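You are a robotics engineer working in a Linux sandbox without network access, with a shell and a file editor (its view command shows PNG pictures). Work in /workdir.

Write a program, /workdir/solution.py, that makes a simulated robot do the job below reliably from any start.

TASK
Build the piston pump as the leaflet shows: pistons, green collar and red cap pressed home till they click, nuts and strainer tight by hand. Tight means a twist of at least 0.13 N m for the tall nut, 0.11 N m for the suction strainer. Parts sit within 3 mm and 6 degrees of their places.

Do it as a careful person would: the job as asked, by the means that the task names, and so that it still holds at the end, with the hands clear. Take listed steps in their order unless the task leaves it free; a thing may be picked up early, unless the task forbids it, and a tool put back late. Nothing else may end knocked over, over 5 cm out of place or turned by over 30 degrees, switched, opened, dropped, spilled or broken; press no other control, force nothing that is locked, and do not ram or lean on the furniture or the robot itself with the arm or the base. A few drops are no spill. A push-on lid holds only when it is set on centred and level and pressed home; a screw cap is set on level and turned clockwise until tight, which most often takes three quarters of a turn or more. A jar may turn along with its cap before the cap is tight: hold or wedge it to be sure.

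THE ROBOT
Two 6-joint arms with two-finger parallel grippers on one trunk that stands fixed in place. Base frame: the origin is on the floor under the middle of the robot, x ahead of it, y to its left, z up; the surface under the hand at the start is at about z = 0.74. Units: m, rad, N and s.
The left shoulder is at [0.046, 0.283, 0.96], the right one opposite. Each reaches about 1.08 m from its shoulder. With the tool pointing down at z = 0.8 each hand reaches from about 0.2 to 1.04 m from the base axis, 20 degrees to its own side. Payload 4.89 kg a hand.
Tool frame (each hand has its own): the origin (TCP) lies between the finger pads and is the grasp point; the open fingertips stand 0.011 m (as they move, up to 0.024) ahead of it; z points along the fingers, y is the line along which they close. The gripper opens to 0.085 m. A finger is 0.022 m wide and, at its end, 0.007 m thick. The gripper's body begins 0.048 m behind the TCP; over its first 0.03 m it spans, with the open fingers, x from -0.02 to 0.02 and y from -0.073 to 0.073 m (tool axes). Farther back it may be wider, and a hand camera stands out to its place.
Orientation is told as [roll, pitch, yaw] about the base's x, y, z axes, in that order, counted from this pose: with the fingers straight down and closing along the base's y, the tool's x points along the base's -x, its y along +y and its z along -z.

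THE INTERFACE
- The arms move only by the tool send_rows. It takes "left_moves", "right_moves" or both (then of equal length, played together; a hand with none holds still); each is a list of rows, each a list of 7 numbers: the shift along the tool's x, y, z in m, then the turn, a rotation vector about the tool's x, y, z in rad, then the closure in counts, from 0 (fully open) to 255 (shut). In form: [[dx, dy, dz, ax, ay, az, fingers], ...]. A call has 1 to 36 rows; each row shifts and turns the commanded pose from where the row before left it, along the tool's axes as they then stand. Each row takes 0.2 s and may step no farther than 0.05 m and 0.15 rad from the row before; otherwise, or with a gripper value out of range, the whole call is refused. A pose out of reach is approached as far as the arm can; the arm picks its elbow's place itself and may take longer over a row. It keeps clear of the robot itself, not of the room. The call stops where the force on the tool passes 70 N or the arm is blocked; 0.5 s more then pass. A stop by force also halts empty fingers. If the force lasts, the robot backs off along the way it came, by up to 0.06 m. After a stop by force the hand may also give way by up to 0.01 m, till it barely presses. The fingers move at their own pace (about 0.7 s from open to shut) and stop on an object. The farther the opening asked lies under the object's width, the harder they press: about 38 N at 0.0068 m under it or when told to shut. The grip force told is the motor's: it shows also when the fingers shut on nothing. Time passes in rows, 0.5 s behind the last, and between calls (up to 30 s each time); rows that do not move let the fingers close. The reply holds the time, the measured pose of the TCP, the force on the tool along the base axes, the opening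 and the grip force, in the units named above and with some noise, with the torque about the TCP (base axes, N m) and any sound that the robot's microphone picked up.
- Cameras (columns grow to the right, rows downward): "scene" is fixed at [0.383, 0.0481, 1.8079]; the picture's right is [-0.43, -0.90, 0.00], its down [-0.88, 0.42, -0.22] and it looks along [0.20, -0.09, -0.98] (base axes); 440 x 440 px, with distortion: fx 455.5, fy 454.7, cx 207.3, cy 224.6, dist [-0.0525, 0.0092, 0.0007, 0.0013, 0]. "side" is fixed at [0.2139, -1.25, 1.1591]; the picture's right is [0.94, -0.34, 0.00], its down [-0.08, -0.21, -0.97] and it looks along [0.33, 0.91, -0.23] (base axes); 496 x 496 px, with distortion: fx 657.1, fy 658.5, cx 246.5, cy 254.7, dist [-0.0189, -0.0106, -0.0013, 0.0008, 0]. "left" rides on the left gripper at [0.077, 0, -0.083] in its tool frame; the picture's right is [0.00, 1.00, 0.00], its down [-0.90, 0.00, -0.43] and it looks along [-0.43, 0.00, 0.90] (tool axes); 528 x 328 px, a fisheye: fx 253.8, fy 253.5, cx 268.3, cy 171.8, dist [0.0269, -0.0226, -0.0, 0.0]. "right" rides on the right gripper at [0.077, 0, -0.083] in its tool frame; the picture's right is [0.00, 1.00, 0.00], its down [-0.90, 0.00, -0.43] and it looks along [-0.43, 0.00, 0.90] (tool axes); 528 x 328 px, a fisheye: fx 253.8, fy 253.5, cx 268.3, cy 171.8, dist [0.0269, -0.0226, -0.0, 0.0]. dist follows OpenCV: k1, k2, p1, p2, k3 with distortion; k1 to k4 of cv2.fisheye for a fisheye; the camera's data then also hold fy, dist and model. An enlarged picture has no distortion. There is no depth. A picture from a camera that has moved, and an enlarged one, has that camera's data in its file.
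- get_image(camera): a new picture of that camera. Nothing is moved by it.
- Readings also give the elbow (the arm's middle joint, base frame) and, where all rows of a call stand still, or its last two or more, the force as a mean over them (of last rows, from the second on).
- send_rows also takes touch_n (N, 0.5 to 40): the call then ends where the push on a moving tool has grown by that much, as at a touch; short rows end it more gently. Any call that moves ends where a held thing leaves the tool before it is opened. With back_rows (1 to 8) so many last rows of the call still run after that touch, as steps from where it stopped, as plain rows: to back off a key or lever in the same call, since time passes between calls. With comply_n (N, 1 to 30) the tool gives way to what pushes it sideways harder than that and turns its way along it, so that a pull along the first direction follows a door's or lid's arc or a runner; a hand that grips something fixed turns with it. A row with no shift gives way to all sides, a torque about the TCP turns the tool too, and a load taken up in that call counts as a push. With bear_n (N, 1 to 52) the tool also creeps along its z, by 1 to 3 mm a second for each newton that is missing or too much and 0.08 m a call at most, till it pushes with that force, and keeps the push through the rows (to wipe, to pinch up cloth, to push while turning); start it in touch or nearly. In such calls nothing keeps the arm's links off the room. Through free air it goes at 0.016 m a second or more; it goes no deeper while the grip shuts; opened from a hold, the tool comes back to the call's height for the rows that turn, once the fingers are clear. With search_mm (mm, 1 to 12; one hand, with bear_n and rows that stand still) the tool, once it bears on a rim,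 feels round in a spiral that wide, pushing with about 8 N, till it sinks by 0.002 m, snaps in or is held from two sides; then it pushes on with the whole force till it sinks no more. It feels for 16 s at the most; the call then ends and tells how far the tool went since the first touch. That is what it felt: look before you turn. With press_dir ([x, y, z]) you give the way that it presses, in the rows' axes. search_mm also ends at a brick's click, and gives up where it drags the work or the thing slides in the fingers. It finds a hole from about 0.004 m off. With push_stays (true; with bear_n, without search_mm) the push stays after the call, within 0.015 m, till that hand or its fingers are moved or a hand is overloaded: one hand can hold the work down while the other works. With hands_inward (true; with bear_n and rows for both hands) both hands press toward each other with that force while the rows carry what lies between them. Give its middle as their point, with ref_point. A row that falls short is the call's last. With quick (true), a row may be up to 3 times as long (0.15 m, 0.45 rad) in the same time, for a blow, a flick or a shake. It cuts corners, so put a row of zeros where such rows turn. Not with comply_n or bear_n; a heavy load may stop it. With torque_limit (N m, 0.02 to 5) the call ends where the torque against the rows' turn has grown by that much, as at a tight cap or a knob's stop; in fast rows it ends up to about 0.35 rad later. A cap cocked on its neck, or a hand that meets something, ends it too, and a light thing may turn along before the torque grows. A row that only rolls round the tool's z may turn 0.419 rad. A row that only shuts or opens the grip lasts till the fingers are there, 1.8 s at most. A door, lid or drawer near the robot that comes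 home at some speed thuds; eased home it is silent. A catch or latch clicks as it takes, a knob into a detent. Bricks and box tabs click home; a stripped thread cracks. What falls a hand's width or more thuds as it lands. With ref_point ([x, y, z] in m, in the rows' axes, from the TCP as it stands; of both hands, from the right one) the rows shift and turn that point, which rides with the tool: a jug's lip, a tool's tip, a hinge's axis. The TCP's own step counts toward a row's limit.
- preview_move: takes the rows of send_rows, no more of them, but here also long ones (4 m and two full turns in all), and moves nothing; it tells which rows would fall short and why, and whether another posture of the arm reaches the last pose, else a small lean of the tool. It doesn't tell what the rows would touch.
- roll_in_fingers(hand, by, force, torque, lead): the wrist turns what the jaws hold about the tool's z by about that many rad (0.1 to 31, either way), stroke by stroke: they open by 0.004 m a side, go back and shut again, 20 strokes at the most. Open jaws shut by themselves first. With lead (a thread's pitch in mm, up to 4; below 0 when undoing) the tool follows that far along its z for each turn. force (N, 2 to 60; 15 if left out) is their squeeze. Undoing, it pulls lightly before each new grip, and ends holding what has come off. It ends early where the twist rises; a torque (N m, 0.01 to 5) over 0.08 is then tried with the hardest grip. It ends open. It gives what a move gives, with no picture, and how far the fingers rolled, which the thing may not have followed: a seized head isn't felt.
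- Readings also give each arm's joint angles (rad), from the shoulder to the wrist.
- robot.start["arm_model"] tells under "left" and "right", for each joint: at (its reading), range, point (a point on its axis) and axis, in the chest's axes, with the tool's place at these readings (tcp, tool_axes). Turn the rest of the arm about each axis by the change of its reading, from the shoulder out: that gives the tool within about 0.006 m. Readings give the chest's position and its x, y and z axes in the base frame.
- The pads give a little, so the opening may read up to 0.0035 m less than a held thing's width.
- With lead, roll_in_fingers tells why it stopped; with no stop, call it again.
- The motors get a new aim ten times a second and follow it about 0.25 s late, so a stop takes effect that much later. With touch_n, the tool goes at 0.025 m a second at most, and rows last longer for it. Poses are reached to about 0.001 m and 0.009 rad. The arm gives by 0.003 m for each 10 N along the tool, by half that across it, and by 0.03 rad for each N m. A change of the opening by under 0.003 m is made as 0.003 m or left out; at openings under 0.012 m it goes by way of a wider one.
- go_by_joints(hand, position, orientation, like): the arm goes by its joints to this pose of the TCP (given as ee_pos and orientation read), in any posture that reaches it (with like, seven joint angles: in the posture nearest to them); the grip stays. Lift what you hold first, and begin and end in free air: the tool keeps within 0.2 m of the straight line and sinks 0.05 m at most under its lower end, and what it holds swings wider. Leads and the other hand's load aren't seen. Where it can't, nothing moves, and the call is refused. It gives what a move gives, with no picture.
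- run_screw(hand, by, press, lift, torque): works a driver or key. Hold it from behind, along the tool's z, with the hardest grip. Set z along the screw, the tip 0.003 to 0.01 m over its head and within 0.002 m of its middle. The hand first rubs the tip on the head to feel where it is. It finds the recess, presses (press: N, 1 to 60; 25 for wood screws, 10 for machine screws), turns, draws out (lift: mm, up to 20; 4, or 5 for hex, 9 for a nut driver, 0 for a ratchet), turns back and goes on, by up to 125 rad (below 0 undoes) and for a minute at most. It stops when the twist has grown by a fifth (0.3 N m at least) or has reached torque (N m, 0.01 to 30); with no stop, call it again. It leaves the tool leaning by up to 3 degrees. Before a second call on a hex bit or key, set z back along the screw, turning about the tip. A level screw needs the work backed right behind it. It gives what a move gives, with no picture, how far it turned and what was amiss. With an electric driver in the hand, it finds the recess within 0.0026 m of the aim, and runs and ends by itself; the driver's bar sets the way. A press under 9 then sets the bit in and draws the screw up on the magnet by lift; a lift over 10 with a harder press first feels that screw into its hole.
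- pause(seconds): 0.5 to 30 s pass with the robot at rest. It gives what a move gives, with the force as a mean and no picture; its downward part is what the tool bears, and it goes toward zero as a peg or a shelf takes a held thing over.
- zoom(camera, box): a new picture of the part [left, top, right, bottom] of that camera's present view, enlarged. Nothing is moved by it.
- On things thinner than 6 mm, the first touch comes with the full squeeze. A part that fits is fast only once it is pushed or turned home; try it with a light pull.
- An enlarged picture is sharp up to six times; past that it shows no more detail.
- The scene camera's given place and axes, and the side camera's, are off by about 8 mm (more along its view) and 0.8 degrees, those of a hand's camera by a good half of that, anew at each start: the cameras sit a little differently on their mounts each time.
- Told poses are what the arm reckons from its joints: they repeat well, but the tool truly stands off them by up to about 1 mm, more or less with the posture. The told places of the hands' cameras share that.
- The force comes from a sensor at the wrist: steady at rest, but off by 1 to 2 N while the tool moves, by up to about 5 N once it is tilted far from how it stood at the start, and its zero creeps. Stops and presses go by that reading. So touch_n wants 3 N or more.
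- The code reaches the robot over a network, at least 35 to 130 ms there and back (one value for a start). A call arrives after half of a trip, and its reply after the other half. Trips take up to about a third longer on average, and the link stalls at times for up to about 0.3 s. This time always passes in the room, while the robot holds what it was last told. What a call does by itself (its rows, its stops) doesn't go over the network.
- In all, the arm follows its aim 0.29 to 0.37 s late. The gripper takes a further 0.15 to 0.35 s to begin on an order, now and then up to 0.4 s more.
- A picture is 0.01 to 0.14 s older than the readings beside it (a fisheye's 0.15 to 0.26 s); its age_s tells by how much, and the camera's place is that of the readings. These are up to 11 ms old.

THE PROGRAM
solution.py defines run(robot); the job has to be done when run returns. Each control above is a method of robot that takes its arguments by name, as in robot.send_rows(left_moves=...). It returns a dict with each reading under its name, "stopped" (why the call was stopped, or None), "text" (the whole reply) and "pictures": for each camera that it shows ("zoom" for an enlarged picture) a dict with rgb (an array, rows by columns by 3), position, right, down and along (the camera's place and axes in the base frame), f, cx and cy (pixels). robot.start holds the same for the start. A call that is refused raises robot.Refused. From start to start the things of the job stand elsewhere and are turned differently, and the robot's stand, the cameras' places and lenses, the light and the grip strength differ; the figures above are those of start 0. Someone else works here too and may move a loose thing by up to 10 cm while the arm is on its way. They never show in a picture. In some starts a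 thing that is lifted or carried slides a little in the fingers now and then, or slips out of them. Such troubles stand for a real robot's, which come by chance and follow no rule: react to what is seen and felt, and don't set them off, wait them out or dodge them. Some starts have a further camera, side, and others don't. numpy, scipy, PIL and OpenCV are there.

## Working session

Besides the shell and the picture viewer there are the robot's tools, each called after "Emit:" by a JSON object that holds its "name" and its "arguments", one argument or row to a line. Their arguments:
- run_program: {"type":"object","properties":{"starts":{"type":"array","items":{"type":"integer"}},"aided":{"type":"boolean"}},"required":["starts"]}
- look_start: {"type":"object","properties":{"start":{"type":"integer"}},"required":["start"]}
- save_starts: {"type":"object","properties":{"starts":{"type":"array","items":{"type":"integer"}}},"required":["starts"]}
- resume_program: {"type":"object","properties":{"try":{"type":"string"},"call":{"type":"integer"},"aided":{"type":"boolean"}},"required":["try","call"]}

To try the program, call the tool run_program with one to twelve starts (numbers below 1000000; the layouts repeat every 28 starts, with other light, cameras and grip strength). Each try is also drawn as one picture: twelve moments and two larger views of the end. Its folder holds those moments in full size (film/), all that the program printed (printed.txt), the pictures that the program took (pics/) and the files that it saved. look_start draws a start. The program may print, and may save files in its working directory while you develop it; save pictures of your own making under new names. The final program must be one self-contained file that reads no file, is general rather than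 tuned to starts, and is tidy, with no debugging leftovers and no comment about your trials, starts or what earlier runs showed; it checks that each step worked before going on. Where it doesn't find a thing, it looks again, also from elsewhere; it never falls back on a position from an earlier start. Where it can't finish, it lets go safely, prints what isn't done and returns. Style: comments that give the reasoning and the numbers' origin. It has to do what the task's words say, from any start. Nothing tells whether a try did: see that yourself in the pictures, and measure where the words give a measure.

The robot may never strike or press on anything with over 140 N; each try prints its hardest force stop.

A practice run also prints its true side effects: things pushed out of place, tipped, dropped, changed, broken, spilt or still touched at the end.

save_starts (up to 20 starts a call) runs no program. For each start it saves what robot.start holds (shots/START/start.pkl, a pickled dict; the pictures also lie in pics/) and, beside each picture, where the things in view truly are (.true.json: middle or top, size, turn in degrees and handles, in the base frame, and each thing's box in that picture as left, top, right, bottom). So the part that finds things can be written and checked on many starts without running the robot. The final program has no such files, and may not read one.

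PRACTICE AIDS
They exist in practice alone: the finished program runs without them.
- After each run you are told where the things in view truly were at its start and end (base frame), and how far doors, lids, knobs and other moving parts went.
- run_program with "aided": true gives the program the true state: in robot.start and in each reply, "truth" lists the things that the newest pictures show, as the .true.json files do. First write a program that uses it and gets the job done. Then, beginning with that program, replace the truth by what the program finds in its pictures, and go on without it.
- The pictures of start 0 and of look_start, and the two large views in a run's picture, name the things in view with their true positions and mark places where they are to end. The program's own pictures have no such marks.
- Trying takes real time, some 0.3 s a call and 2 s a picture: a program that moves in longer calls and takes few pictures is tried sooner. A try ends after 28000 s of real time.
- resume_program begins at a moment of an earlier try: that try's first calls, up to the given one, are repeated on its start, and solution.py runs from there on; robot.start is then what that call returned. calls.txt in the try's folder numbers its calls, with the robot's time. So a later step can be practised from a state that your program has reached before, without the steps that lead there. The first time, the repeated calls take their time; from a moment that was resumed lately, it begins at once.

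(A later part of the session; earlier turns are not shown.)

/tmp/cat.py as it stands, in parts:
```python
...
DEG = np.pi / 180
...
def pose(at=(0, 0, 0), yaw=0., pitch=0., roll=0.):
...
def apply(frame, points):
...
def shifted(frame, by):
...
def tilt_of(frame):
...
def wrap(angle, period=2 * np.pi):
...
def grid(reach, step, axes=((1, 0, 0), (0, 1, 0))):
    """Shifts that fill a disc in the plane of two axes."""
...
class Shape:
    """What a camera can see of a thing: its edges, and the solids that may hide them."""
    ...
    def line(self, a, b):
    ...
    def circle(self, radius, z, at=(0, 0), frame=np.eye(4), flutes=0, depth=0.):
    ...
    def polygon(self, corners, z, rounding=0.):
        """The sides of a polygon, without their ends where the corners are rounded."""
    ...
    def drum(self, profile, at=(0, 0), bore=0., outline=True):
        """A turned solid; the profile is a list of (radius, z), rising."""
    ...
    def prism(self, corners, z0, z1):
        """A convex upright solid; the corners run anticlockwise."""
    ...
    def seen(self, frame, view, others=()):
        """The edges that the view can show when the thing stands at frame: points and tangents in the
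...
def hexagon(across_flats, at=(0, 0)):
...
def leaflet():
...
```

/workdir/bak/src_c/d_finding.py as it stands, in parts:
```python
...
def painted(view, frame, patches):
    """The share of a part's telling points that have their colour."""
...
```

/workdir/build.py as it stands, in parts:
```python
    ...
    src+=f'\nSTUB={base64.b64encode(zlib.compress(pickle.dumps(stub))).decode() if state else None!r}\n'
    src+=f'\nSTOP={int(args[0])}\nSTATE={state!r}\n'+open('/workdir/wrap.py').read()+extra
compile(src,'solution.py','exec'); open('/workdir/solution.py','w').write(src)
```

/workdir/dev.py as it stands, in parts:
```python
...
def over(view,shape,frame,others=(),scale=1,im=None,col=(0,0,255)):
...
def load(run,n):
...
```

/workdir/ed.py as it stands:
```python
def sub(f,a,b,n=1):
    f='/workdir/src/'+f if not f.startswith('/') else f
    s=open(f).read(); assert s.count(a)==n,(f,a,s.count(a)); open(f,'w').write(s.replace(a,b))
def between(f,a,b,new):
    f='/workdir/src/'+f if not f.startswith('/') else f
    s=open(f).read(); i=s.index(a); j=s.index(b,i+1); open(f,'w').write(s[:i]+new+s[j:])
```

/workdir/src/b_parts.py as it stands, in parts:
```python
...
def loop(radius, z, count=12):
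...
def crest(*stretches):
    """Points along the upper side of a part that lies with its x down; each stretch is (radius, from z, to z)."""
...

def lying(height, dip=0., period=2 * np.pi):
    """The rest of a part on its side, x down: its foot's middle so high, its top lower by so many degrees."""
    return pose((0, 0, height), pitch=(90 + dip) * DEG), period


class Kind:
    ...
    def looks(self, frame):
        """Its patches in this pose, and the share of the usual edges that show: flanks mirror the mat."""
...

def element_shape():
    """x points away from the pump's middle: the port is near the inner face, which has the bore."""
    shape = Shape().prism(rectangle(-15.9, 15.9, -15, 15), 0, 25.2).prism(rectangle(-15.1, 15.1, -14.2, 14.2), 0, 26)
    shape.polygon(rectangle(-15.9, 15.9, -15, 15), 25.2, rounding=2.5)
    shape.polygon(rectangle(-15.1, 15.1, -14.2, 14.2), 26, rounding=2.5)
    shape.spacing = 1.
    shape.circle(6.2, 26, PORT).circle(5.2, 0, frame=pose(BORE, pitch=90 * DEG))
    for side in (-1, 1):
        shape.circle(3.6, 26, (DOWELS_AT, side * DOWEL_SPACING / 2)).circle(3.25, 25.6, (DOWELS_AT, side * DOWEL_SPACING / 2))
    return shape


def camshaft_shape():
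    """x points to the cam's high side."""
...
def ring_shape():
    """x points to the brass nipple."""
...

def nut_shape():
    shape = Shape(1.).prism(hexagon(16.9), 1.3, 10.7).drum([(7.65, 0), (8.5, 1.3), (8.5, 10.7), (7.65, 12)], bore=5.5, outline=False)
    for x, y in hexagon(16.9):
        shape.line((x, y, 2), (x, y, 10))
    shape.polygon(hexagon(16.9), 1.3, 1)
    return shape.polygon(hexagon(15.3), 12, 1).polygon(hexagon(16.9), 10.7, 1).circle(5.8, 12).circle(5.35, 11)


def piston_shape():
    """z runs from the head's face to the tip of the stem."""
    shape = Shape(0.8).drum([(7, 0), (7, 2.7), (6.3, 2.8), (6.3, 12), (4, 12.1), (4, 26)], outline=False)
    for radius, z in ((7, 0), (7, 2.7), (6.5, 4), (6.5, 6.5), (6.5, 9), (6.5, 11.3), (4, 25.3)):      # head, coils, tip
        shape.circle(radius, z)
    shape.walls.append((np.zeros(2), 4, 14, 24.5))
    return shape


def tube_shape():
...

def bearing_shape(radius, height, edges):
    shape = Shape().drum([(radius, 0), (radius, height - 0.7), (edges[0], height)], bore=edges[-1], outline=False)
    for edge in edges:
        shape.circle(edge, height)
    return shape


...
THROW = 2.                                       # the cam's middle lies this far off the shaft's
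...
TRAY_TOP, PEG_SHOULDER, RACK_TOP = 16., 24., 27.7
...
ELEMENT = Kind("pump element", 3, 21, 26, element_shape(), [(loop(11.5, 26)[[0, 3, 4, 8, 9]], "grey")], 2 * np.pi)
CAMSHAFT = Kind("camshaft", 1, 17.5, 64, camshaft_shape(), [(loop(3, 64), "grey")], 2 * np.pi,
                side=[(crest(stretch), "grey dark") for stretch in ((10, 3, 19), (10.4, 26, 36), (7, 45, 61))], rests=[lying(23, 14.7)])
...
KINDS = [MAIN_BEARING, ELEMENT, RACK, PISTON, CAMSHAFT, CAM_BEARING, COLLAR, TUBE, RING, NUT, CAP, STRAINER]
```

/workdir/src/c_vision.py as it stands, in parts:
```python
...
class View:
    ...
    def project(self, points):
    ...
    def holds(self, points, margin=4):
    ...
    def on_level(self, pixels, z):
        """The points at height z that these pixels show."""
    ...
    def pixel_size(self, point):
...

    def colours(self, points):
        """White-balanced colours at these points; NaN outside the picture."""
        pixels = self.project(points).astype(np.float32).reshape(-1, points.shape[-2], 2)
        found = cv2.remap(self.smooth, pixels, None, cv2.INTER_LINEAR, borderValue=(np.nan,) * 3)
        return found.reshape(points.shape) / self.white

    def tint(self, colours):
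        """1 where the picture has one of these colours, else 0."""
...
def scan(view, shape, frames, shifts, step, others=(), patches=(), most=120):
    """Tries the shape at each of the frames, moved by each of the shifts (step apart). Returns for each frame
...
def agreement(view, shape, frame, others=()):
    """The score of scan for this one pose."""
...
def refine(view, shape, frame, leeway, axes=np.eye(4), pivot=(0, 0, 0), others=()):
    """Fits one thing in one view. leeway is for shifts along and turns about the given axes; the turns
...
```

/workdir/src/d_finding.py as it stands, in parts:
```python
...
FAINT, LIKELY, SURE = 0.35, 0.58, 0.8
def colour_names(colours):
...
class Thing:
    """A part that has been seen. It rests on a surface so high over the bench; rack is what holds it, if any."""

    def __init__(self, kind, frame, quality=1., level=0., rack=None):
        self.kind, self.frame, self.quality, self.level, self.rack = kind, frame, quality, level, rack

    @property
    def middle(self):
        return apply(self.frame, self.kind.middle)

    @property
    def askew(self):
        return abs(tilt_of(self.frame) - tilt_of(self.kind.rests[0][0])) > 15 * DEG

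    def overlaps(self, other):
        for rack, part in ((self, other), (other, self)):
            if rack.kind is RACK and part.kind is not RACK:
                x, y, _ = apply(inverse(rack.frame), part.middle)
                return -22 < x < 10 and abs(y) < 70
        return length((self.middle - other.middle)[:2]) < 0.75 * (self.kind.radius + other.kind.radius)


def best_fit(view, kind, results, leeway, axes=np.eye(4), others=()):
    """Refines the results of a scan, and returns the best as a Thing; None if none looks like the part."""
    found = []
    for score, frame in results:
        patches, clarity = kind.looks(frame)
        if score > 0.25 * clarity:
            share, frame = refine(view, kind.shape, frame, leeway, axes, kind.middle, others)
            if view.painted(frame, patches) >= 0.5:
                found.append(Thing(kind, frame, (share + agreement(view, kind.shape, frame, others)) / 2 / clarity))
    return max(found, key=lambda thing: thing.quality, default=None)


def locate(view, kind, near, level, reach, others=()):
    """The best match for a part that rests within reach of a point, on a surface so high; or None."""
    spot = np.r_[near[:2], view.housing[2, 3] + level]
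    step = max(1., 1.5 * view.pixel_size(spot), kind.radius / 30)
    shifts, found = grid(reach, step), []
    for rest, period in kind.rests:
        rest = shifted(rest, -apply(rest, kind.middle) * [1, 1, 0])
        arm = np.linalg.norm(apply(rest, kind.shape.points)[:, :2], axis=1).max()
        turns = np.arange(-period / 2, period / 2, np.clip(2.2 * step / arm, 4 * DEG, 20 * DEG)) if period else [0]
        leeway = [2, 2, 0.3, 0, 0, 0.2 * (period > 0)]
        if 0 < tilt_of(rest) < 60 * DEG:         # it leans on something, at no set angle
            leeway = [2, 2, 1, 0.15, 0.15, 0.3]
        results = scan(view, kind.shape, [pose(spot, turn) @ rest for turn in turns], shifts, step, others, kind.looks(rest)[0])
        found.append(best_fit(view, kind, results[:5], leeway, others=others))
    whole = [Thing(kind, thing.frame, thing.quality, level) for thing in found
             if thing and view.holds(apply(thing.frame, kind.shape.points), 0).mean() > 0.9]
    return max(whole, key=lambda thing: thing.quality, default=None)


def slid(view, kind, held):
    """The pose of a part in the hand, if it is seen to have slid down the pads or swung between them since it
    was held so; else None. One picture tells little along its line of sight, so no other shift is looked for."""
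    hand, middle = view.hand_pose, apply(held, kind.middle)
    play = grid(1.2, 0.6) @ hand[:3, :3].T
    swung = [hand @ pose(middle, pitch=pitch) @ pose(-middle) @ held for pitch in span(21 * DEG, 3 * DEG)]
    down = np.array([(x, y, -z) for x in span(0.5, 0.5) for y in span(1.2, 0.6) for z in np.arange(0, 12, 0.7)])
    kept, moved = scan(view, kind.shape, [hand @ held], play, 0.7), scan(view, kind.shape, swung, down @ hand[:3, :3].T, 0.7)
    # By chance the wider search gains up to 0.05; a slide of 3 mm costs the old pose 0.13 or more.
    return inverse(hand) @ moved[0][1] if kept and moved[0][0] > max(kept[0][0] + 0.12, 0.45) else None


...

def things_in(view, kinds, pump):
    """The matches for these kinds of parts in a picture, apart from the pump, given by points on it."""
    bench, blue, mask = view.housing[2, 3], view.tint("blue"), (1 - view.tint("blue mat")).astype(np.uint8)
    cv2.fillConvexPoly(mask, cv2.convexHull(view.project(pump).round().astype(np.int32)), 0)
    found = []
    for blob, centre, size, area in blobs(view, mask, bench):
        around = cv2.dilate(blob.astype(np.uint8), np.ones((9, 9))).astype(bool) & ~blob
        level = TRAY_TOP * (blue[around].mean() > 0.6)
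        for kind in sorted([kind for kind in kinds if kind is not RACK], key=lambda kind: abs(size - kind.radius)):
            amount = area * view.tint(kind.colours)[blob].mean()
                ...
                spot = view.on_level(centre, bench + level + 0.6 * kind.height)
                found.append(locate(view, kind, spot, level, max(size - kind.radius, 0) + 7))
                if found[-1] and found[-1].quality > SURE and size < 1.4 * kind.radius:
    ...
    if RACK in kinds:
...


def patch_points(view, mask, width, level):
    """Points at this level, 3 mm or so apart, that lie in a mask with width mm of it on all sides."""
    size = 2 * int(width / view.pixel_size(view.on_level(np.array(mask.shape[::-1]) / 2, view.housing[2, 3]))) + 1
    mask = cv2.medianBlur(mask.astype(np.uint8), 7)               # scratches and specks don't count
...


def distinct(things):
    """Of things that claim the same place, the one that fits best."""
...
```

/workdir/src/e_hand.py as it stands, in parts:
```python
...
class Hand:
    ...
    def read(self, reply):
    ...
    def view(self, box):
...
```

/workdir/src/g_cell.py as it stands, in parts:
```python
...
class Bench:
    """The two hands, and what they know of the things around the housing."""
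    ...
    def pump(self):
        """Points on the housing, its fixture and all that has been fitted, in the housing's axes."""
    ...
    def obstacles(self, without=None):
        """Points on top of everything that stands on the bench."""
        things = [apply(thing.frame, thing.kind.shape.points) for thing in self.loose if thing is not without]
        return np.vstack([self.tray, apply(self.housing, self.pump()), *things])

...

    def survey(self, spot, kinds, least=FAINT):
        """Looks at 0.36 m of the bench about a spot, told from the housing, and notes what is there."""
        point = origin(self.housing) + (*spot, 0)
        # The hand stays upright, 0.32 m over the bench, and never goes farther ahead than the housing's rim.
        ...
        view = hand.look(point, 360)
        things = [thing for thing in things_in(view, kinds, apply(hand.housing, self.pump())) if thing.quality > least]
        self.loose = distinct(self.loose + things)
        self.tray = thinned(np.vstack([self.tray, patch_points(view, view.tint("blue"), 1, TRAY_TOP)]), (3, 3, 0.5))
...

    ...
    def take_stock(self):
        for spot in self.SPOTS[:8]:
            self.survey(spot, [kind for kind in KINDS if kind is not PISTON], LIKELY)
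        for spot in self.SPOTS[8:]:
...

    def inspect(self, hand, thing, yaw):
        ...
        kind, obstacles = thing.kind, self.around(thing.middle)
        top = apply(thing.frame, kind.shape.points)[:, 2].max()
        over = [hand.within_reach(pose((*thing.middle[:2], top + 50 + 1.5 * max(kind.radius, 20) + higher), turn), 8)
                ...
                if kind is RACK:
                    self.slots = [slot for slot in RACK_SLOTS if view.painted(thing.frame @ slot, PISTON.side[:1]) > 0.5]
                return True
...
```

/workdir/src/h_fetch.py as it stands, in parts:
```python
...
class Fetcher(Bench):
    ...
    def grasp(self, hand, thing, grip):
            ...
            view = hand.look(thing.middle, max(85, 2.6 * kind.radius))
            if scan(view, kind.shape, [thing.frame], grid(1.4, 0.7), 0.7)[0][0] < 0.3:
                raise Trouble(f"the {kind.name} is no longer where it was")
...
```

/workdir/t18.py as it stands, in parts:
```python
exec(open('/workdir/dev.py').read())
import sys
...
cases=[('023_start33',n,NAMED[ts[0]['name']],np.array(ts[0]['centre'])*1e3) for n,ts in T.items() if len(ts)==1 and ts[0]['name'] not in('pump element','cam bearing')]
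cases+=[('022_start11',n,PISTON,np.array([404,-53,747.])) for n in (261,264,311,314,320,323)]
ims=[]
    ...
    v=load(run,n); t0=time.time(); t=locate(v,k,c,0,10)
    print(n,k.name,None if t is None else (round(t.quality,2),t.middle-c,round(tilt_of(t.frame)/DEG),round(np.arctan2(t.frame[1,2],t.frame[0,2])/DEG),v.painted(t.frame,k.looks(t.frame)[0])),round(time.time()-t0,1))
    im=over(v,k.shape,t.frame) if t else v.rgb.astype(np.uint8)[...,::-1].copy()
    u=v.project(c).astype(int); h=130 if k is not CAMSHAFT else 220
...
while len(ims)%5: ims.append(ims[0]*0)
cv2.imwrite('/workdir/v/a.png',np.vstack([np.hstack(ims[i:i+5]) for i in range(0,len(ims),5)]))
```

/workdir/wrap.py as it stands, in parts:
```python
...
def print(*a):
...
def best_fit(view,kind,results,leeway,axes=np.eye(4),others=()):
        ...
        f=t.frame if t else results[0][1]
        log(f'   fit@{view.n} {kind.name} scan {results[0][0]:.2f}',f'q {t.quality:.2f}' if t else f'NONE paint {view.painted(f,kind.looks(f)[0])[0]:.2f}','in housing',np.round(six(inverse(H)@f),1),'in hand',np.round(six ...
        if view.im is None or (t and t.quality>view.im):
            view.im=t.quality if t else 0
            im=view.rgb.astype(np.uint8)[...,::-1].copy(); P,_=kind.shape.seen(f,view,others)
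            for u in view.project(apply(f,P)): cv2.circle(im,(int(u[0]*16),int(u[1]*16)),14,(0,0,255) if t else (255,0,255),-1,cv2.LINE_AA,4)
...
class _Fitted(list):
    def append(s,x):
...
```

View /workdir/v/b.png

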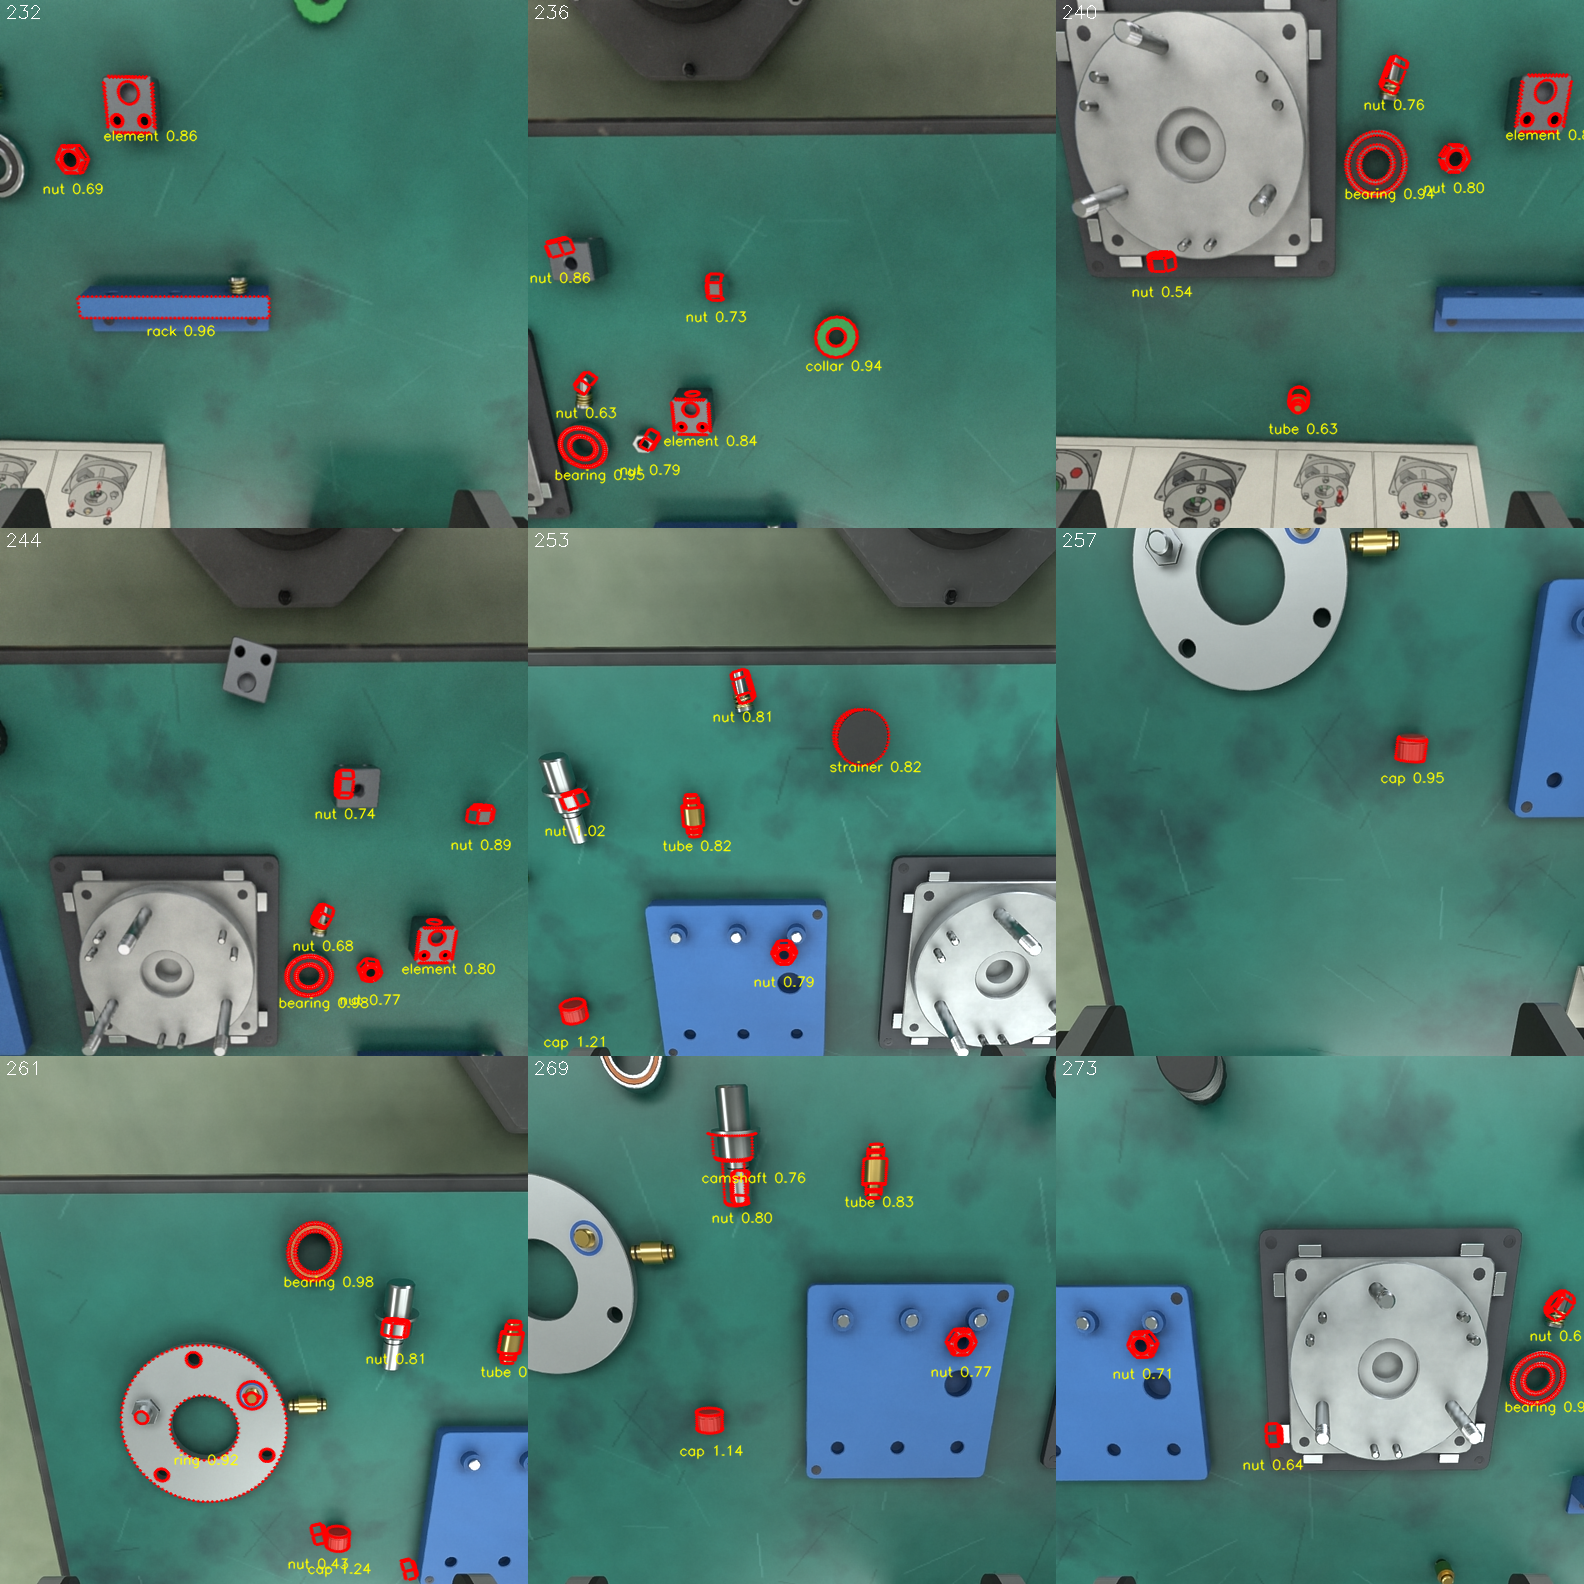

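```bash
cd /workdir && cat > /tmp/e.py <<'E'
exec(open('/workdir/ed.py').read())
between('b_parts.py','def lying(','def element_shape','''def lying(height, dip=0., roll=0., period=2 * np.pi):
    """The rest of a part on its side, x down: its foot's middle so high, its top lower by so many degrees."""
    return pose((0, 0, height), pitch=(90 + dip) * DEG) @ pose(yaw=roll * DEG), period


class Look:
    """What a part shows from above: edges, and patches, the (points, colours) that tell it from things of a
    like outline. Where flanks mirror the mat, only the share clarity of the usual edges shows."""

    def __init__(self, shape, patches, clarity=1.):
        self.shape, self.patches, self.clarity = shape, patches, clarity


class Kind:
    """A sort of part. period is the turn after which it looks the same (0 if it is round); paint lists its
    patches when it stands, side is its Look when it lies. rests lists the (pose, period) in which it may have
    been laid out, falls those it takes only by mishap; from the first rest it is ready to be fitted."""

    def __init__(self, name, count, radius, height, shape, paint, period=0., side=None, rests=(), falls=()):
        self.name, self.count, self.radius, self.height = name, count, radius, height
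        self.shape, self.period, self.top, self.side = shape, period, Look(shape, paint), side
        self.rests, self.falls = [(np.eye(4), period)] * bool(paint) + list(rests), list(falls)
        self.middle = np.array([0, 0, height / 2])
        self.colours = " ".join(colours for look in (self.top, side) if look for _, colours in look.patches[:1])

    def look(self, frame):
        return self.side if self.side and tilt_of(frame) > 60 * DEG else self.top


''')
between('b_parts.py','def nut_shape','def piston_shape','''def nut_shape():
    shape = Shape(1.).prism(hexagon(16.9), 0, 10.7).drum([(8.5, 0), (8.5, 10.7), (7.65, 12)], bore=5.5, outline=False)
    return shape.polygon(hexagon(15.3), 12, 1).polygon(hexagon(16.9), 10.7, 1).circle(5.8, 12).circle(5.35, 11)


def nut_side():
    shape = nut_shape().polygon(hexagon(16.9), 1.3, 1)
    for x, y in hexagon(16.9):
        shape.line((x, y, 2), (x, y, 10))
    return Look(shape, [(apply(pose(yaw=-30 * DEG), crest((8.45, 2.5, 9.5))), "grey dark")], 0.7)


''')
between('b_parts.py','CAMSHAFT = Kind','BAR = ','''CAMSHAFT = Kind("camshaft", 1, 17.5, 64, camshaft_shape(), [(loop(3, 64), "grey")], 2 * np.pi, falls=[lying(23, 14.7)],
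                side=Look(camshaft_shape().drum([(10, 1), (10, 22)]).circle(10, 1.2).circle(15.5, 22, (THROW, 0)),
                          [(crest(stretch), "grey dark") for stretch in ((10, 3, 19), (10.4, 26, 36), (7, 45, 61))], 0.65))
COLLAR = Kind("green collar", 1, 17, 8,
              Shape(1.1).drum([(16.5, 0), (16.5, 8)], bore=7, outline=False)
              .circle(16.5, 8, flutes=20, depth=0.03).circle(7.3, 7.2, flutes=20, depth=0.03), [(loop(12, 8), "green")], 18 * DEG)
TUBE = Kind("transfer tube", 3, 7.5, 30, tube_shape(), [(loop(2, 30, 6), "brass")], rests=[lying(7.5, period=np.pi)],
            side=Look(tube_shape(), [(crest(stretch), "brass") for stretch in ((7.5, 9, 21), (5, 1, 7), (5, 23, 29))], 0.65))
RING = Kind("collector ring", 1, 66, 29, ring_shape(), [(loop(32, 12), "grey")], 2 * np.pi)
NUT = Kind("tall nut", 3, 10, 12, nut_shape(), [(loop(6.8, 12), "grey")], 60 * DEG, nut_side(), falls=[lying(8.45, roll=30)],
           rests=[(pose((0, 0, PEG_SHOULDER - TRAY_TOP)), 60 * DEG)]
           + [(pose((0, 0, 5), pitch=35 * DEG) @ pose(yaw=turn), 2 * np.pi) for turn in (0, 30 * DEG)])
CAP = Kind("red cap", 1, 10, 15, cap_shape(), [(loop(5, 15), "red")], falls=[lying(10)],
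           side=Look(cap_shape(), [(crest((10, 2, 13)), "red")]))
STRAINER = Kind("suction strainer", 1, 17, 37.5, strainer_shape(), [(loop(10, 37.5), "dark")], falls=[lying(16.7)],
                side=Look(strainer_shape(), [(crest((16.7, 3, 35)), "dark grey")], 0.8))
PISTON = Kind("sprung piston", 3, 7, 26, piston_shape(), [], rests=[lying(7), lying(7, 6)],
              side=Look(piston_shape(), [(crest((6.3, 4, 11)), "brass"), (crest((4, 16, 24)), "grey dark")], 0.6))
''')
sub('b_parts.py','def bearing_shape','''def cap_shape():
    return Shape(1.5).drum([(10, 0), (10, 14), (9, 15)]).circle(10, 14).circle(10, 0)


def strainer_shape():
    shape = Shape().drum([(16.7, 0), (16.7, 33.8), (17, 33.9), (17, 36.8), (16.2, 37.5)])
    return shape.circle(17, 36.8).circle(16.4, 12).circle(16.7, 0)


def bearing_shape''')
between('d_finding.py','def best_fit(','def slid(','''def best_fit(view, kind, results, leeway, axes=np.eye(4), others=()):
    """Refines the results of a scan, and returns the best as a Thing; None if none looks like the part."""
    found = []
    for score, frame in results:
        look = kind.look(frame)
        if score > 0.25 * look.clarity:
            share, frame = refine(view, look.shape, frame, leeway, axes, kind.middle, others)
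            if view.painted(frame, look.patches) >= 0.5:
                found.append(Thing(kind, frame, (share + agreement(view, look.shape, frame, others)) / 2 / look.clarity))
    return max(found, key=lambda thing: thing.quality, default=None)


def locate(view, kind, near, level, reach, fallen=True, others=()):
    """The best match for a part that rests within reach of a point, on a surface so high; or None."""
    spot = np.r_[near[:2], view.housing[2, 3] + level]
    step = max(1., 1.5 * view.pixel_size(spot), kind.radius / 30)
    shifts, found = grid(reach, step), []
    for rest, period in kind.rests + kind.falls * fallen:
        rest, look = shifted(rest, -apply(rest, kind.middle) * [1, 1, 0]), kind.look(rest)
        arm = np.linalg.norm(apply(rest, look.shape.points)[:, :2], axis=1).max()
        turns = np.arange(-period / 2, period / 2, np.clip(2.2 * step / arm, 4 * DEG, 20 * DEG)) if period else [0]
        leeway = [2, 2, 0.3, 0, 0, 0.2 * (period > 0)]
        if 0 < tilt_of(rest) < 60 * DEG:         # it leans on something, at no set angle
            leeway = [2, 2, 1, 0.15, 0.15, 0.3]
        results = scan(view, look.shape, [pose(spot, turn) @ rest for turn in turns], shifts, step, others, look.patches)
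        thing = best_fit(view, kind, results[:5], leeway, others=others)
        if thing and view.holds(apply(thing.frame, kind.shape.points), 0).mean() > 0.9:
            found.append(Thing(kind, thing.frame, thing.quality, level))
    # The allowance for a dim look must not let a chance fit win over a clear one.
    return max(found, key=lambda thing: thing.quality * kind.look(thing.frame).clarity, default=None)


''')
between('d_finding.py','def things_in(','    found = []\n    for blob,','''def hull(view, pixels):
    mask = np.zeros(view.rgb.shape[:2], np.uint8)
    return cv2.fillConvexPoly(mask, cv2.convexHull(pixels.round().astype(np.int32)), 1) if len(pixels) else mask


def things_in(view, kinds, known, fallen):
    """The matches for these kinds of parts on the mat in a picture, apart from the known things, each of
    which is given by points on it."""
    bench, blue = view.housing[2, 3], view.tint("blue")
    mat = cv2.erode(view.tint("mat"), np.ones((7, 7)))            # so that the mat's rim joins no parts
    mask = (view.tint("blue mat") == 0) & (hull(view, np.argwhere(mat)[:, ::-1]) > 0)
    for points in known:
        mask &= cv2.dilate(hull(view, view.project(points)), np.ones((3, 3))) == 0
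''')
sub('d_finding.py','0) + 7))','0) + 7, fallen))')
between('g_cell.py','    def survey(','        point = origin','''    def survey(self, spot, kinds, thorough=True):
        """Looks at 0.36 m of the bench about a spot, told from the housing, and notes what is there; if
        thorough, also faint matches and parts that have fallen over."""
''')
sub('g_cell.py','''        things = [thing for thing in things_in(view, kinds, apply(hand.housing, self.pump())) if thing.quality > least]
''','''        others = [thing.outline for thing in self.loose if thing.kind not in kinds and thing.quality > LIKELY]
        things = things_in(view, kinds, [apply(hand.housing, self.pump()), *others], thorough)
        things = [thing for thing in things if thing.quality > (FAINT if thorough else LIKELY)]
''')
sub('g_cell.py','if kind is not PISTON], LIKELY)','if kind is not PISTON], thorough=False)')
sub('g_cell.py','things = [apply(thing.frame, thing.kind.shape.points) for','things = [thing.outline for')
sub('g_cell.py','top = apply(thing.frame, kind.shape.points)[:, 2].max()','top = thing.outline[:, 2].max()')
sub('g_cell.py','PISTON.side[:1]','PISTON.side.patches[:1]')
sub('d_finding.py','''    @property
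    def askew''','''    @property
    def outline(self):
        return apply(self.frame, self.kind.look(self.frame).shape.points)

    @property
    def askew''')
sub('h_fetch.py','''            if scan(view, kind.shape, [thing.frame], grid(1.4, 0.7), 0.7)[0][0] < 0.3:''','''            look = kind.look(thing.frame)
            if max(scan(view, look.shape, [thing.frame], grid(1.4, 0.7), 0.7), default=[1])[0] < 0.3 * look.clarity:''')
sub('/workdir/wrap.py','kind.looks(f)[0]','kind.look(f).patches')
sub('/workdir/wrap.py','P,_=kind.shape.seen(f,view,others)','P,_=kind.look(f).shape.seen(f,view,others)')
sub('/workdir/t18.py','k.looks(t.frame)[0]','k.look(t.frame).patches')
sub('/workdir/t18.py','over(v,k.shape,','over(v,k.look(t.frame).shape,')
E
python3 /tmp/e.py; python3 t18.py; cat > t19.py <<'E'
"""surveys: what is found in recorded survey views: first as take_stock, then thorough for each fallen kind"""
exec(open('/workdir/dev.py').read())
import sys
run=sys.argv[1]; ns=[int(a) for a in sys.argv[2:]]
V=[load(run,n) for n in ns]; loose=[]; b=Bench.__new__(Bench); b.fitted=leaflet()[:V[0].d['fitted']]
show=lambda th:[(t.kind.name,round(t.quality,2),t.middle.round().astype(int).tolist(),round(tilt_of(t.frame)/DEG)) for t in th]
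for v in V:
    t0=time.time()
    th=distinct([t for t in things_in(v,[k for k in KINDS if k is not PISTON],[apply(v.housing,b.pump())],False) if t.quality>LIKELY]); loose=distinct(loose+th)
    print(v.n,round(time.time()-t0,1),show(th))
for k in (CAMSHAFT,PISTON,TUBE,CAP,STRAINER,NUT):
    for v in V:
        th=distinct([t for t in things_in(v,[k],[apply(v.housing,b.pump())]+[t.outline for t in loose if t.kind is not k and t.quality>LIKELY],True) if t.quality>FAINT])
        if th: print('  ',v.n,show(th))
        loose=distinct(loose+th)
ims=[]
for v in V:
    im=v.rgb.astype(np.uint8)[...,::-1].copy()
    for t in loose:
        over(v,t.kind.look(t.frame).shape,t.frame,im=im); u=v.project(t.middle).astype(int); cv2.putText(im,f'{t.kind.name.split()[-1]} {t.quality:.2f}',(u[0]-30,u[1]+35),0,.45,(0,255,255),1,cv2.LINE_AA)
    cv2.putText(im,str(v.n),(5,18),0,.6,(255,255,255),1); ims.append(im)
while len(ims)%3: ims.append(ims[0]*0)
cv2.imwrite('/workdir/v/b.png',np.vstack([np.hstack(ims[i:i+3]) for i in range(0,len(ims),3)]))
E
python3 t19.py 023_start33 232 236 240 244 253 257 261 269 273
```

```text
277 camshaft (0.69, array([ 1.99, -1.  ,  1.87]), 105, 1, array([1.], dtype=float32)) 1.4
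280 camshaft (0.67, array([ 1.66, -1.04,  1.87]), 105, 2, array([1.], dtype=float32)) 1.3
301 transfer tube (0.9, array([ 1.59, -0.84, -0.5 ]), 90, -89, array([0.56], dtype=float32)) 0.4
304 transfer tube (0.59, array([ 0.92, -0.84, -0.51]), 90, -86, array([0.66], dtype=float32)) 0.5
313 transfer tube (1.0, array([ 1.9 , -0.59, -0.5 ]), 90, 0, array([0.83], dtype=float32)) 0.4
316 transfer tube (0.88, array([ 1.74, -0.65, -0.5 ]), 90, 0, array([0.81], dtype=float32)) 0.4
319 sprung piston (0.86, array([ 1.62, -0.62, -1.38]), 96, -170, array([0.84], dtype=float32)) 1.0
322 sprung piston (0.69, array([ 0.7 , -0.72, -0.01]), 90, -170, array([0.91], dtype=float32)) 1.0
325 tall nut (0.91, array([ 1.95, -0.17, -0.01]), 0, -156, array([1.], dtype=float32)) 1.0
328 tall nut (0.81, array([ 1.25, -0.23, -0.01]), 0, 50, array([1.], dtype=float32)) 1.1
331 sprung piston (0.85, array([ 1.11, -0.33, -0.01]), 90, 170, array([0.97], dtype=float32)) 0.9
334 sprung piston (0.79, array([ 0.91, -0.64, -0.01]), 90, 170, array([0.77], dtype=float32)) 1.0
337 tall nut (0.75, array([1.65, 0.08, 0.44]), 90, 12, array([1.], dtype=float32)) 1.0
340 tall nut (0.76, array([ 0.63, -0.11,  0.44]), 90, 11, array([1.], dtype=float32)) 0.8
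261 sprung piston (0.86, array([-1.69,  0.85, -1.23]), 96, 31, array([1.], dtype=float32)) 0.9
264 sprung piston (0.71, array([-1.11,  1.21,  0.12]), 90, 33, array([0.92], dtype=float32)) 0.8
311 sprung piston (0.73, array([ 0.99, -0.32, -2.73]), 96, 34, array([1.], dtype=float32)) 0.9
314 sprung piston (0.72, array([ 2.2 , -1.25, -1.37]), 90, 28, array([0.77], dtype=float32)) 0.7
320 sprung piston (0.79, array([ 1.18, -0.41, -2.73]), 96, 32, array([1.], dtype=float32)) 1.0
323 sprung piston (0.66, array([ 0.68,  0.19, -2.73]), 96, 33, array([0.85], dtype=float32)) 0.8
232 5.0 [('piston rack', 0.96, [691, 121, 753], 0), ('pump element', 0.86, [561, 104, 752], 0), ('tall nut', 0.82, [593, 57, 745], 0)]
236 3.4 [('main bearing', 0.96, [596, 3, 745], 0), ('green collar', 0.94, [500, 220, 743], 0), ('tall nut', 0.91, [594, 56, 745], 0), ('pump element', 0.84, [561, 103, 752], 0)]
240 1.8 [('main bearing', 0.94, [597, 4, 745], 0), ('tall nut', 0.84, [594, 56, 745], 0), ('pump element', 0.83, [562, 104, 752], 0), ('transfer tube', 0.63, [772, -52, 754], 0)]
244 3.3 [('main bearing', 0.98, [597, 3, 745], 0), ('pump element', 0.91, [366, -43, 752], 0), ('tall nut', 0.9, [594, 56, 745], 0), ('pump element', 0.8, [562, 103, 752], 0)]
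253 3.3 [('tall nut', 0.91, [570, -293, 762], 0), ('transfer tube', 0.82, [463, -360, 747], 90), ('suction strainer', 0.82, [408, -239, 759], 0)]
257 0.4 []
261 3.4 [('cam bearing', 0.98, [400, -510, 747], 0), ('collector ring', 0.92, [528, -593, 754], 0), ('transfer tube', 0.78, [463, -360, 747], 90), ('red cap', 0.61, [636, -480, 747], 0)]
269 3.2 [('tall nut', 0.85, [570, -293, 762], 0), ('transfer tube', 0.83, [463, -360, 747], 90)]
273 1.1 [('main bearing', 0.93, [600, 1, 746], 0), ('tall nut', 0.81, [570, -292, 762], 0)]
   232 [('camshaft', 0.68, [851, 10, 754], 105)]
   253 [('camshaft', 0.85, [450, -449, 755], 105)]
   261 [('camshaft', 0.82, [450, -449, 755], 105)]
   269 [('camshaft', 0.77, [450, -449, 755], 105)]
   236 [('sprung piston', 0.64, [549, 14, 746], 90)]
   269 [('sprung piston', 0.6, [511, -519, 746], 96)]
   232 [('transfer tube', 0.4, [678, 167, 754], 0)]
   240 [('transfer tube', 0.63, [772, -52, 754], 0)]
   253 [('transfer tube', 0.82, [463, -360, 747], 90), ('transfer tube', 0.45, [387, -315, 755], 0)]
   261 [('transfer tube', 0.78, [463, -360, 747], 90)]
   269 [('transfer tube', 0.83, [463, -360, 747], 90), ('transfer tube', 0.79, [510, -511, 747], 90)]
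   253 [('red cap', 0.79, [633, -481, 750], 90)]
   257 [('red cap', 0.62, [633, -481, 750], 90)]
   261 [('red cap', 0.81, [633, -481, 750], 90)]
   269 [('red cap', 0.74, [633, -481, 750], 90)]
   232 [('suction strainer', 0.61, [858, 35, 756], 90)]
   236 [('suction strainer', 0.53, [444, 28, 756], 90)]
   244 [('suction strainer', 0.54, [445, 31, 756], 90)]
   253 [('suction strainer', 0.82, [408, -239, 759], 0)]
   232 [('tall nut', 0.82, [593, 57, 745], 0), ('tall nut', 0.55, [826, 48, 749], 36)]
   236 [('tall nut', 0.91, [594, 56, 745], 0), ('tall nut', 0.8, [432, 15, 747], 90), ('tall nut', 0.5, [461, 130, 749], 35)]
   240 [('tall nut', 0.84, [594, 56, 745], 0)]
   244 [('tall nut', 0.9, [594, 56, 745], 0), ('tall nut', 0.82, [461, 127, 747], 90), ('tall nut', 0.75, [597, -11, 747], 90), ('tall nut', 0.68, [439, 25, 747], 90)]
   253 [('tall nut', 0.91, [570, -293, 762], 0), ('tall nut', 0.73, [377, -319, 748], 90)]
   261 [('tall nut', 0.47, [667, -415, 748], 90), ('tall nut', 0.43, [629, -498, 748], 90)]
   269 [('tall nut', 0.85, [570, -293, 762], 0)]
   273 [('tall nut', 0.81, [570, -292, 762], 0), ('tall nut', 0.77, [606, 11, 748], 90)]
```

```bash
cd /workdir && cat > /tmp/e.py <<'E'
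exec(open('/workdir/ed.py').read())
between('d_finding.py','def hull(','    found = []\n    for blob,','''def things_in(view, kinds, known, fallen):
    """The matches for these kinds of parts in a picture, apart from the known things, each given by points on it."""
    bench, blue, mask = view.housing[2, 3], view.tint("blue"), np.uint8(view.tint("blue mat") == 0)
    # No part is 60 mm wide both ways. What is, is the leaflet or the bench beyond the mat, which a part may touch.
    size = 2 * int(30 / view.scale) + 1
    taken = cv2.morphologyEx(mask, cv2.MORPH_OPEN, np.ones((size, size)))
    for points in known:
        cv2.fillConvexPoly(taken, cv2.convexHull(view.project(points).round().astype(np.int32)), 1)
    mask[cv2.dilate(taken, np.ones((3, 3))) > 0] = 0
''')
sub('d_finding.py','width / view.pixel_size(view.on_level(np.array(mask.shape[::-1]) / 2, view.housing[2, 3])))','width / view.scale)')
sub('c_vision.py','''    def colours(self''','''    @property
    def scale(self):
        """The size of a pixel on the bench, in the picture's middle."""
        return self.pixel_size(self.on_level(np.array(self.rgb.shape[1::-1]) / 2, self.housing[2, 3]))

    def colours(self''')
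E
python3 /tmp/e.py; cat > /tmp/a.py <<'E'
exec(open('/workdir/dev.py').read())
pal={"grey":(200,200,200),"red":(0,0,255),"orange":(0,128,255),"brass":(0,220,220),"green":(0,255,0),"mat":(60,80,0),"blue":(255,100,0),"dark":(70,70,70)}
ims=[]
for run,n,c in [('023_start33',n,(549,11,747)) for n in (236,240,244,273)]+[('023_start33',253,(379,-320,747))]+[('022_start11',n,(404,-53,747)) for n in (258,267,308)]:
    v=load(run,n); c=np.array(c,float); u=v.project(c).round().astype(int)
    nm=colour_names(v.smooth/v.white); col=np.zeros(v.rgb.shape,np.uint8)
    for k,p in pal.items(): col[nm==k]=p
    cut=lambda im:cv2.resize(cv2.getRectSubPix(im,(50,50),tuple(map(float,u))),(200,200),interpolation=cv2.INTER_NEAREST)
    t=locate(v,PISTON,c,0,12); print(n,t and (round(t.quality,2),t.middle-c,v.painted(t.frame,PISTON.side.patches[:1]),v.painted(t.frame,PISTON.side.patches[1:])))
    ims.append(np.vstack([cut(v.rgb.astype(np.uint8)[...,::-1].copy()),cut(col)]))
cv2.imwrite('/workdir/v/a.png',np.hstack(ims))
E
python3 /tmp/a.py
```

```text
236 (0.64, array([-0.11,  2.64, -1.14]), array([0.68], dtype=float32), array([0.83], dtype=float32))
240 None
244 None
273 None
253 None
258 (0.73, array([-1.09,  0.04, -1.24]), array([0.76], dtype=float32), array([1.], dtype=float32))
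267 (0.75, array([-2.64,  1.58, -1.24]), array([0.98], dtype=float32), array([0.96], dtype=float32))
308 None
```

View /workdir/v/a.png

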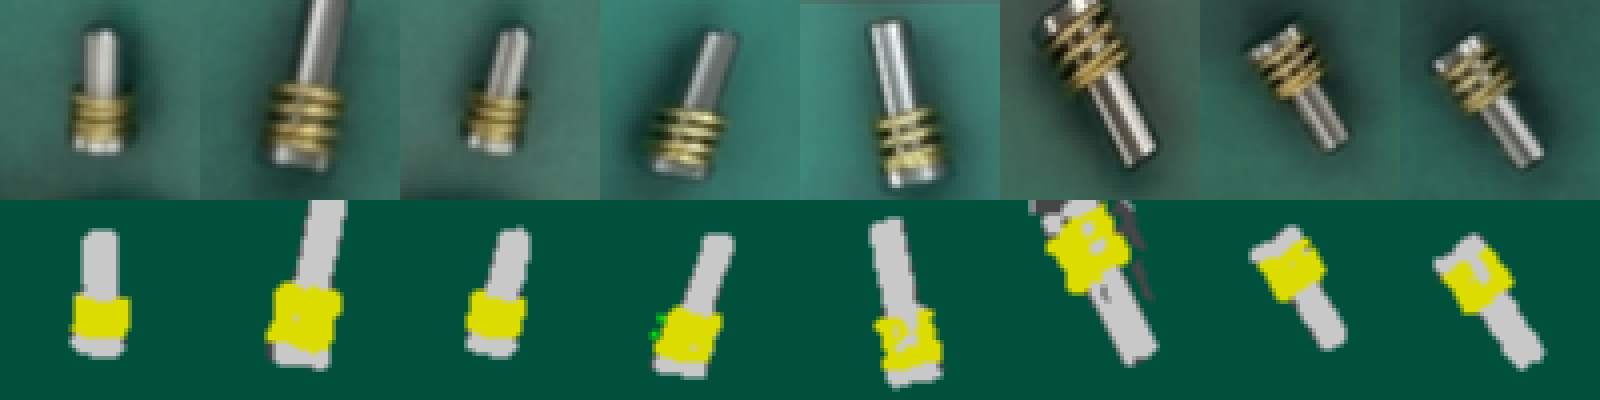

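```bash
cd /workdir && cat > /tmp/a.py <<'E'
exec(open('/workdir/dev.py').read())
_b=best_fit
def best_fit(view,kind,results,leeway,axes=np.eye(4),others=()):
    for s,f in results[:3]:
        sh,g=refine(view,kind.side.shape,f,leeway,axes,kind.middle)
        hd=lambda f:round(np.arctan2(f[1,2],f[0,2])/DEG)
        print('   ',round(s,2),apply(f,kind.middle)-c,hd(f),[float(view.painted(f,[p])[0].round(2)) for p in kind.side.patches],'->',round(sh,2),round(agreement(view,kind.side.shape,g),2),apply(g,kind.middle)-c,hd(g),[float(view.painted(g,[p])[0].round(2)) for p in kind.side.patches])
    return _b(view,kind,results,leeway,axes,others)
for run,n,c in [('023_start33',n,(549,11,747)) for n in (240,244,273)]+[('023_start33',253,(379,-320,747))]+[('022_start11',n,(404,-53,747)) for n in (308,)]:
    v=load(run,n); c=np.array(c,float); print(n); t=locate(v,PISTON,c,0,12)
E
python3 /tmp/a.py
```

```text
240
    0.11 [-3.31  3.31 -1.14] -180 [0.7599999904632568, 0.9800000190734863] -> 0.57 0.11 [-3.44  3.36 -1.14] 179 [0.75, 0.9700000286102295]
    0.1 [-3.31  3.31 -1.14] 178 [0.8199999928474426, 0.9800000190734863] -> 0.57 0.11 [-3.39  3.3  -1.14] 179 [0.7900000214576721, 0.9700000286102295]
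    0.07 [-3.31  1.1  -1.14] 169 [0.949999988079071, 1.0] -> 0.64 0.06 [-3.13  1.46 -1.14] 169 [0.9700000286102295, 1.0]
    0.09 [-3.31  3.31 -2.5 ] -180 [0.7400000095367432, 0.9700000286102295] -> 0.49 0.08 [-3.19  3.39 -2.5 ] 179 [0.7699999809265137, 0.9800000190734863]
    0.08 [-3.31  3.31 -2.5 ] 178 [0.7900000214576721, 0.9700000286102295] -> 0.5 0.08 [-3.13  3.36 -2.5 ] 178 [0.800000011920929, 0.9900000095367432]
    0.07 [-3.31  1.1  -2.5 ] 168 [0.8399999737739563, 1.0] -> 0.65 0.06 [-3.01  1.21 -2.5 ] 166 [0.8799999952316284, 1.0]
244
    0.14 [ 0.   -2.54 -1.14] 178 [0.6200000047683716, 0.6600000262260437] -> 0.51 0.16 [-0.05 -2.78 -1.14] 175 [0.6299999952316284, 0.7099999785423279]
    0.14 [ 0.   -1.27 -1.14] 167 [0.6499999761581421, 1.0] -> 0.57 0.15 [ 0.2  -1.3  -1.13] 167 [0.6200000047683716, 1.0]
    0.13 [ 0.    0.   -1.14] -180 [0.6700000166893005, 1.0] -> 0.62 0.11 [ 0.19 -0.06 -1.13] 176 [0.6499999761581421, 1.0]
    0.09 [-2.54 -1.27 -2.5 ] 102 [0.3499999940395355, 0.3799999952316284] -> 0.21 0.17 [-2.7  -1.25 -2.5 ] 103 [0.3499999940395355, 0.38999998569488525]
    0.08 [ 1.27 -1.27 -2.5 ] 167 [0.6100000143051147, 1.0] -> 0.49 0.1 [ 1.51 -1.17 -2.49] 167 [0.5600000023841858, 1.0]
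    0.08 [-1.27 -1.27 -2.5 ] 91 [0.44999998807907104, 0.3100000023841858] -> 0.23 0.2 [-1.37 -1.02 -2.5 ] 91 [0.4699999988079071, 0.30000001192092896]
273
    0.09 [ 1.28 -1.28 -0.01] -169 [0.6399999856948853, 0.8399999737739563] -> 0.54 0.1 [ 1.3  -1.48 -0.01] -169 [0.6600000262260437, 0.8199999928474426]
    0.07 [ 0.   -1.28 -0.01] 158 [0.9100000262260437, 0.699999988079071] -> 0.66 0.09 [-0.31 -1.27 -0.01] 161 [0.8500000238418579, 0.800000011920929]
    0.07 [ 1.28 -3.83 -0.01] 180 [0.7799999713897705, 0.6299999952316284] -> 0.56 0.1 [ 1.58 -3.88 -0.01] -180 [0.7900000214576721, 0.6100000143051147]
    0.11 [ 0.   -2.55 -1.37] 169 [0.8500000238418579, 0.9900000095367432] -> 0.67 0.12 [ 0.31 -2.69 -1.37] 170 [0.8799999952316284, 0.9300000071525574]
    0.11 [ 2.55 -1.28 -1.37] -169 [0.6899999976158142, 0.6899999976158142] -> 0.58 0.1 [ 2.17 -1.24 -1.37] -169 [0.7099999785423279, 0.6499999761581421]
    0.08 [ 0.   -1.28 -1.37] -180 [0.8500000238418579, 0.8999999761581421] -> 0.64 0.08 [ 0.1  -1.18 -1.37] -180 [0.8600000143051147, 0.9100000262260437]
253
    0.08 [ 7.05  3.53 -0.01] -49 [0.28999999165534973, 0.2800000011920929] -> 0.36 0.19 [ 7.3   3.36 -0.01] -49 [0.30000001192092896, 0.2800000011920929]
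    0.08 [ 8.23  3.53 -0.01] -39 [0.3400000035762787, 0.3499999940395355] -> 0.36 0.15 [ 8.23  3.42 -0.01] -39 [0.3799999952316284, 0.3499999940395355]
    0.07 [ 8.23  3.53 -0.01] -60 [0.25999999046325684, 0.23999999463558197] -> 0.29 0.22 [ 8.05  3.66 -0.01] -60 [0.23999999463558197, 0.23999999463558197]
    0.08 [ 8.23  0.   -1.37] 71 [0.3400000035762787, 0.28999999165534973] -> 0.41 0.22 [ 8.07  0.   -1.37] 73 [0.3199999928474426, 0.23000000417232513]
    0.08 [ 8.23  0.   -1.37] 61 [0.3700000047683716, 0.3499999940395355] -> 0.35 0.15 [ 8.56  0.46 -1.37] 60 [0.3700000047683716, 0.3499999940395355]
    0.07 [ 5.88  3.53 -1.37] -50 [0.3100000023841858, 0.23000000417232513] -> 0.36 0.19 [ 6.01  3.1  -1.37] -50 [0.30000001192092896, 0.1899999976158142]
308
    0.11 [ 1.2   0.   -1.37] 25 [0.6600000262260437, 1.0] -> 0.7 0.11 [ 1.21  0.27 -1.37] 30 [0.7300000190734863, 1.0]
    0.09 [ 0.    1.2  -1.37] 35 [0.6499999761581421, 0.7799999713897705] -> 0.63 0.07 [ 0.43  1.44 -1.37] 34 [0.5899999737739563, 0.8600000143051147]
    0.08 [-6.01 -2.4  -1.37] -88 [0.4300000071525574, 0.3499999940395355] -> 0.31 0.17 [-6.1  -2.23 -1.37] -88 [0.41999998688697815, 0.36000001430511475]
    0.12 [ 1.2  -1.2  -2.73] 25 [0.7699999809265137, 1.0] -> 0.73 0.08 [ 1.34 -1.83 -2.73] 26 [0.8199999928474426, 0.9700000286102295]
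    0.09 [-3.6  -4.8  -2.73] 158 [0.4099999964237213, 0.44999998807907104] -> 0.31 0.17 [-3.96 -4.58 -2.73] 158 [0.46000000834465027, 0.38999998569488525]
    0.09 [-4.8  -6.01 -2.73] 148 [0.33000001311302185, 0.44999998807907104] -> 0.28 0.17 [-4.97 -5.96 -2.73] 149 [0.3499999940395355, 0.4699999988079071]
```

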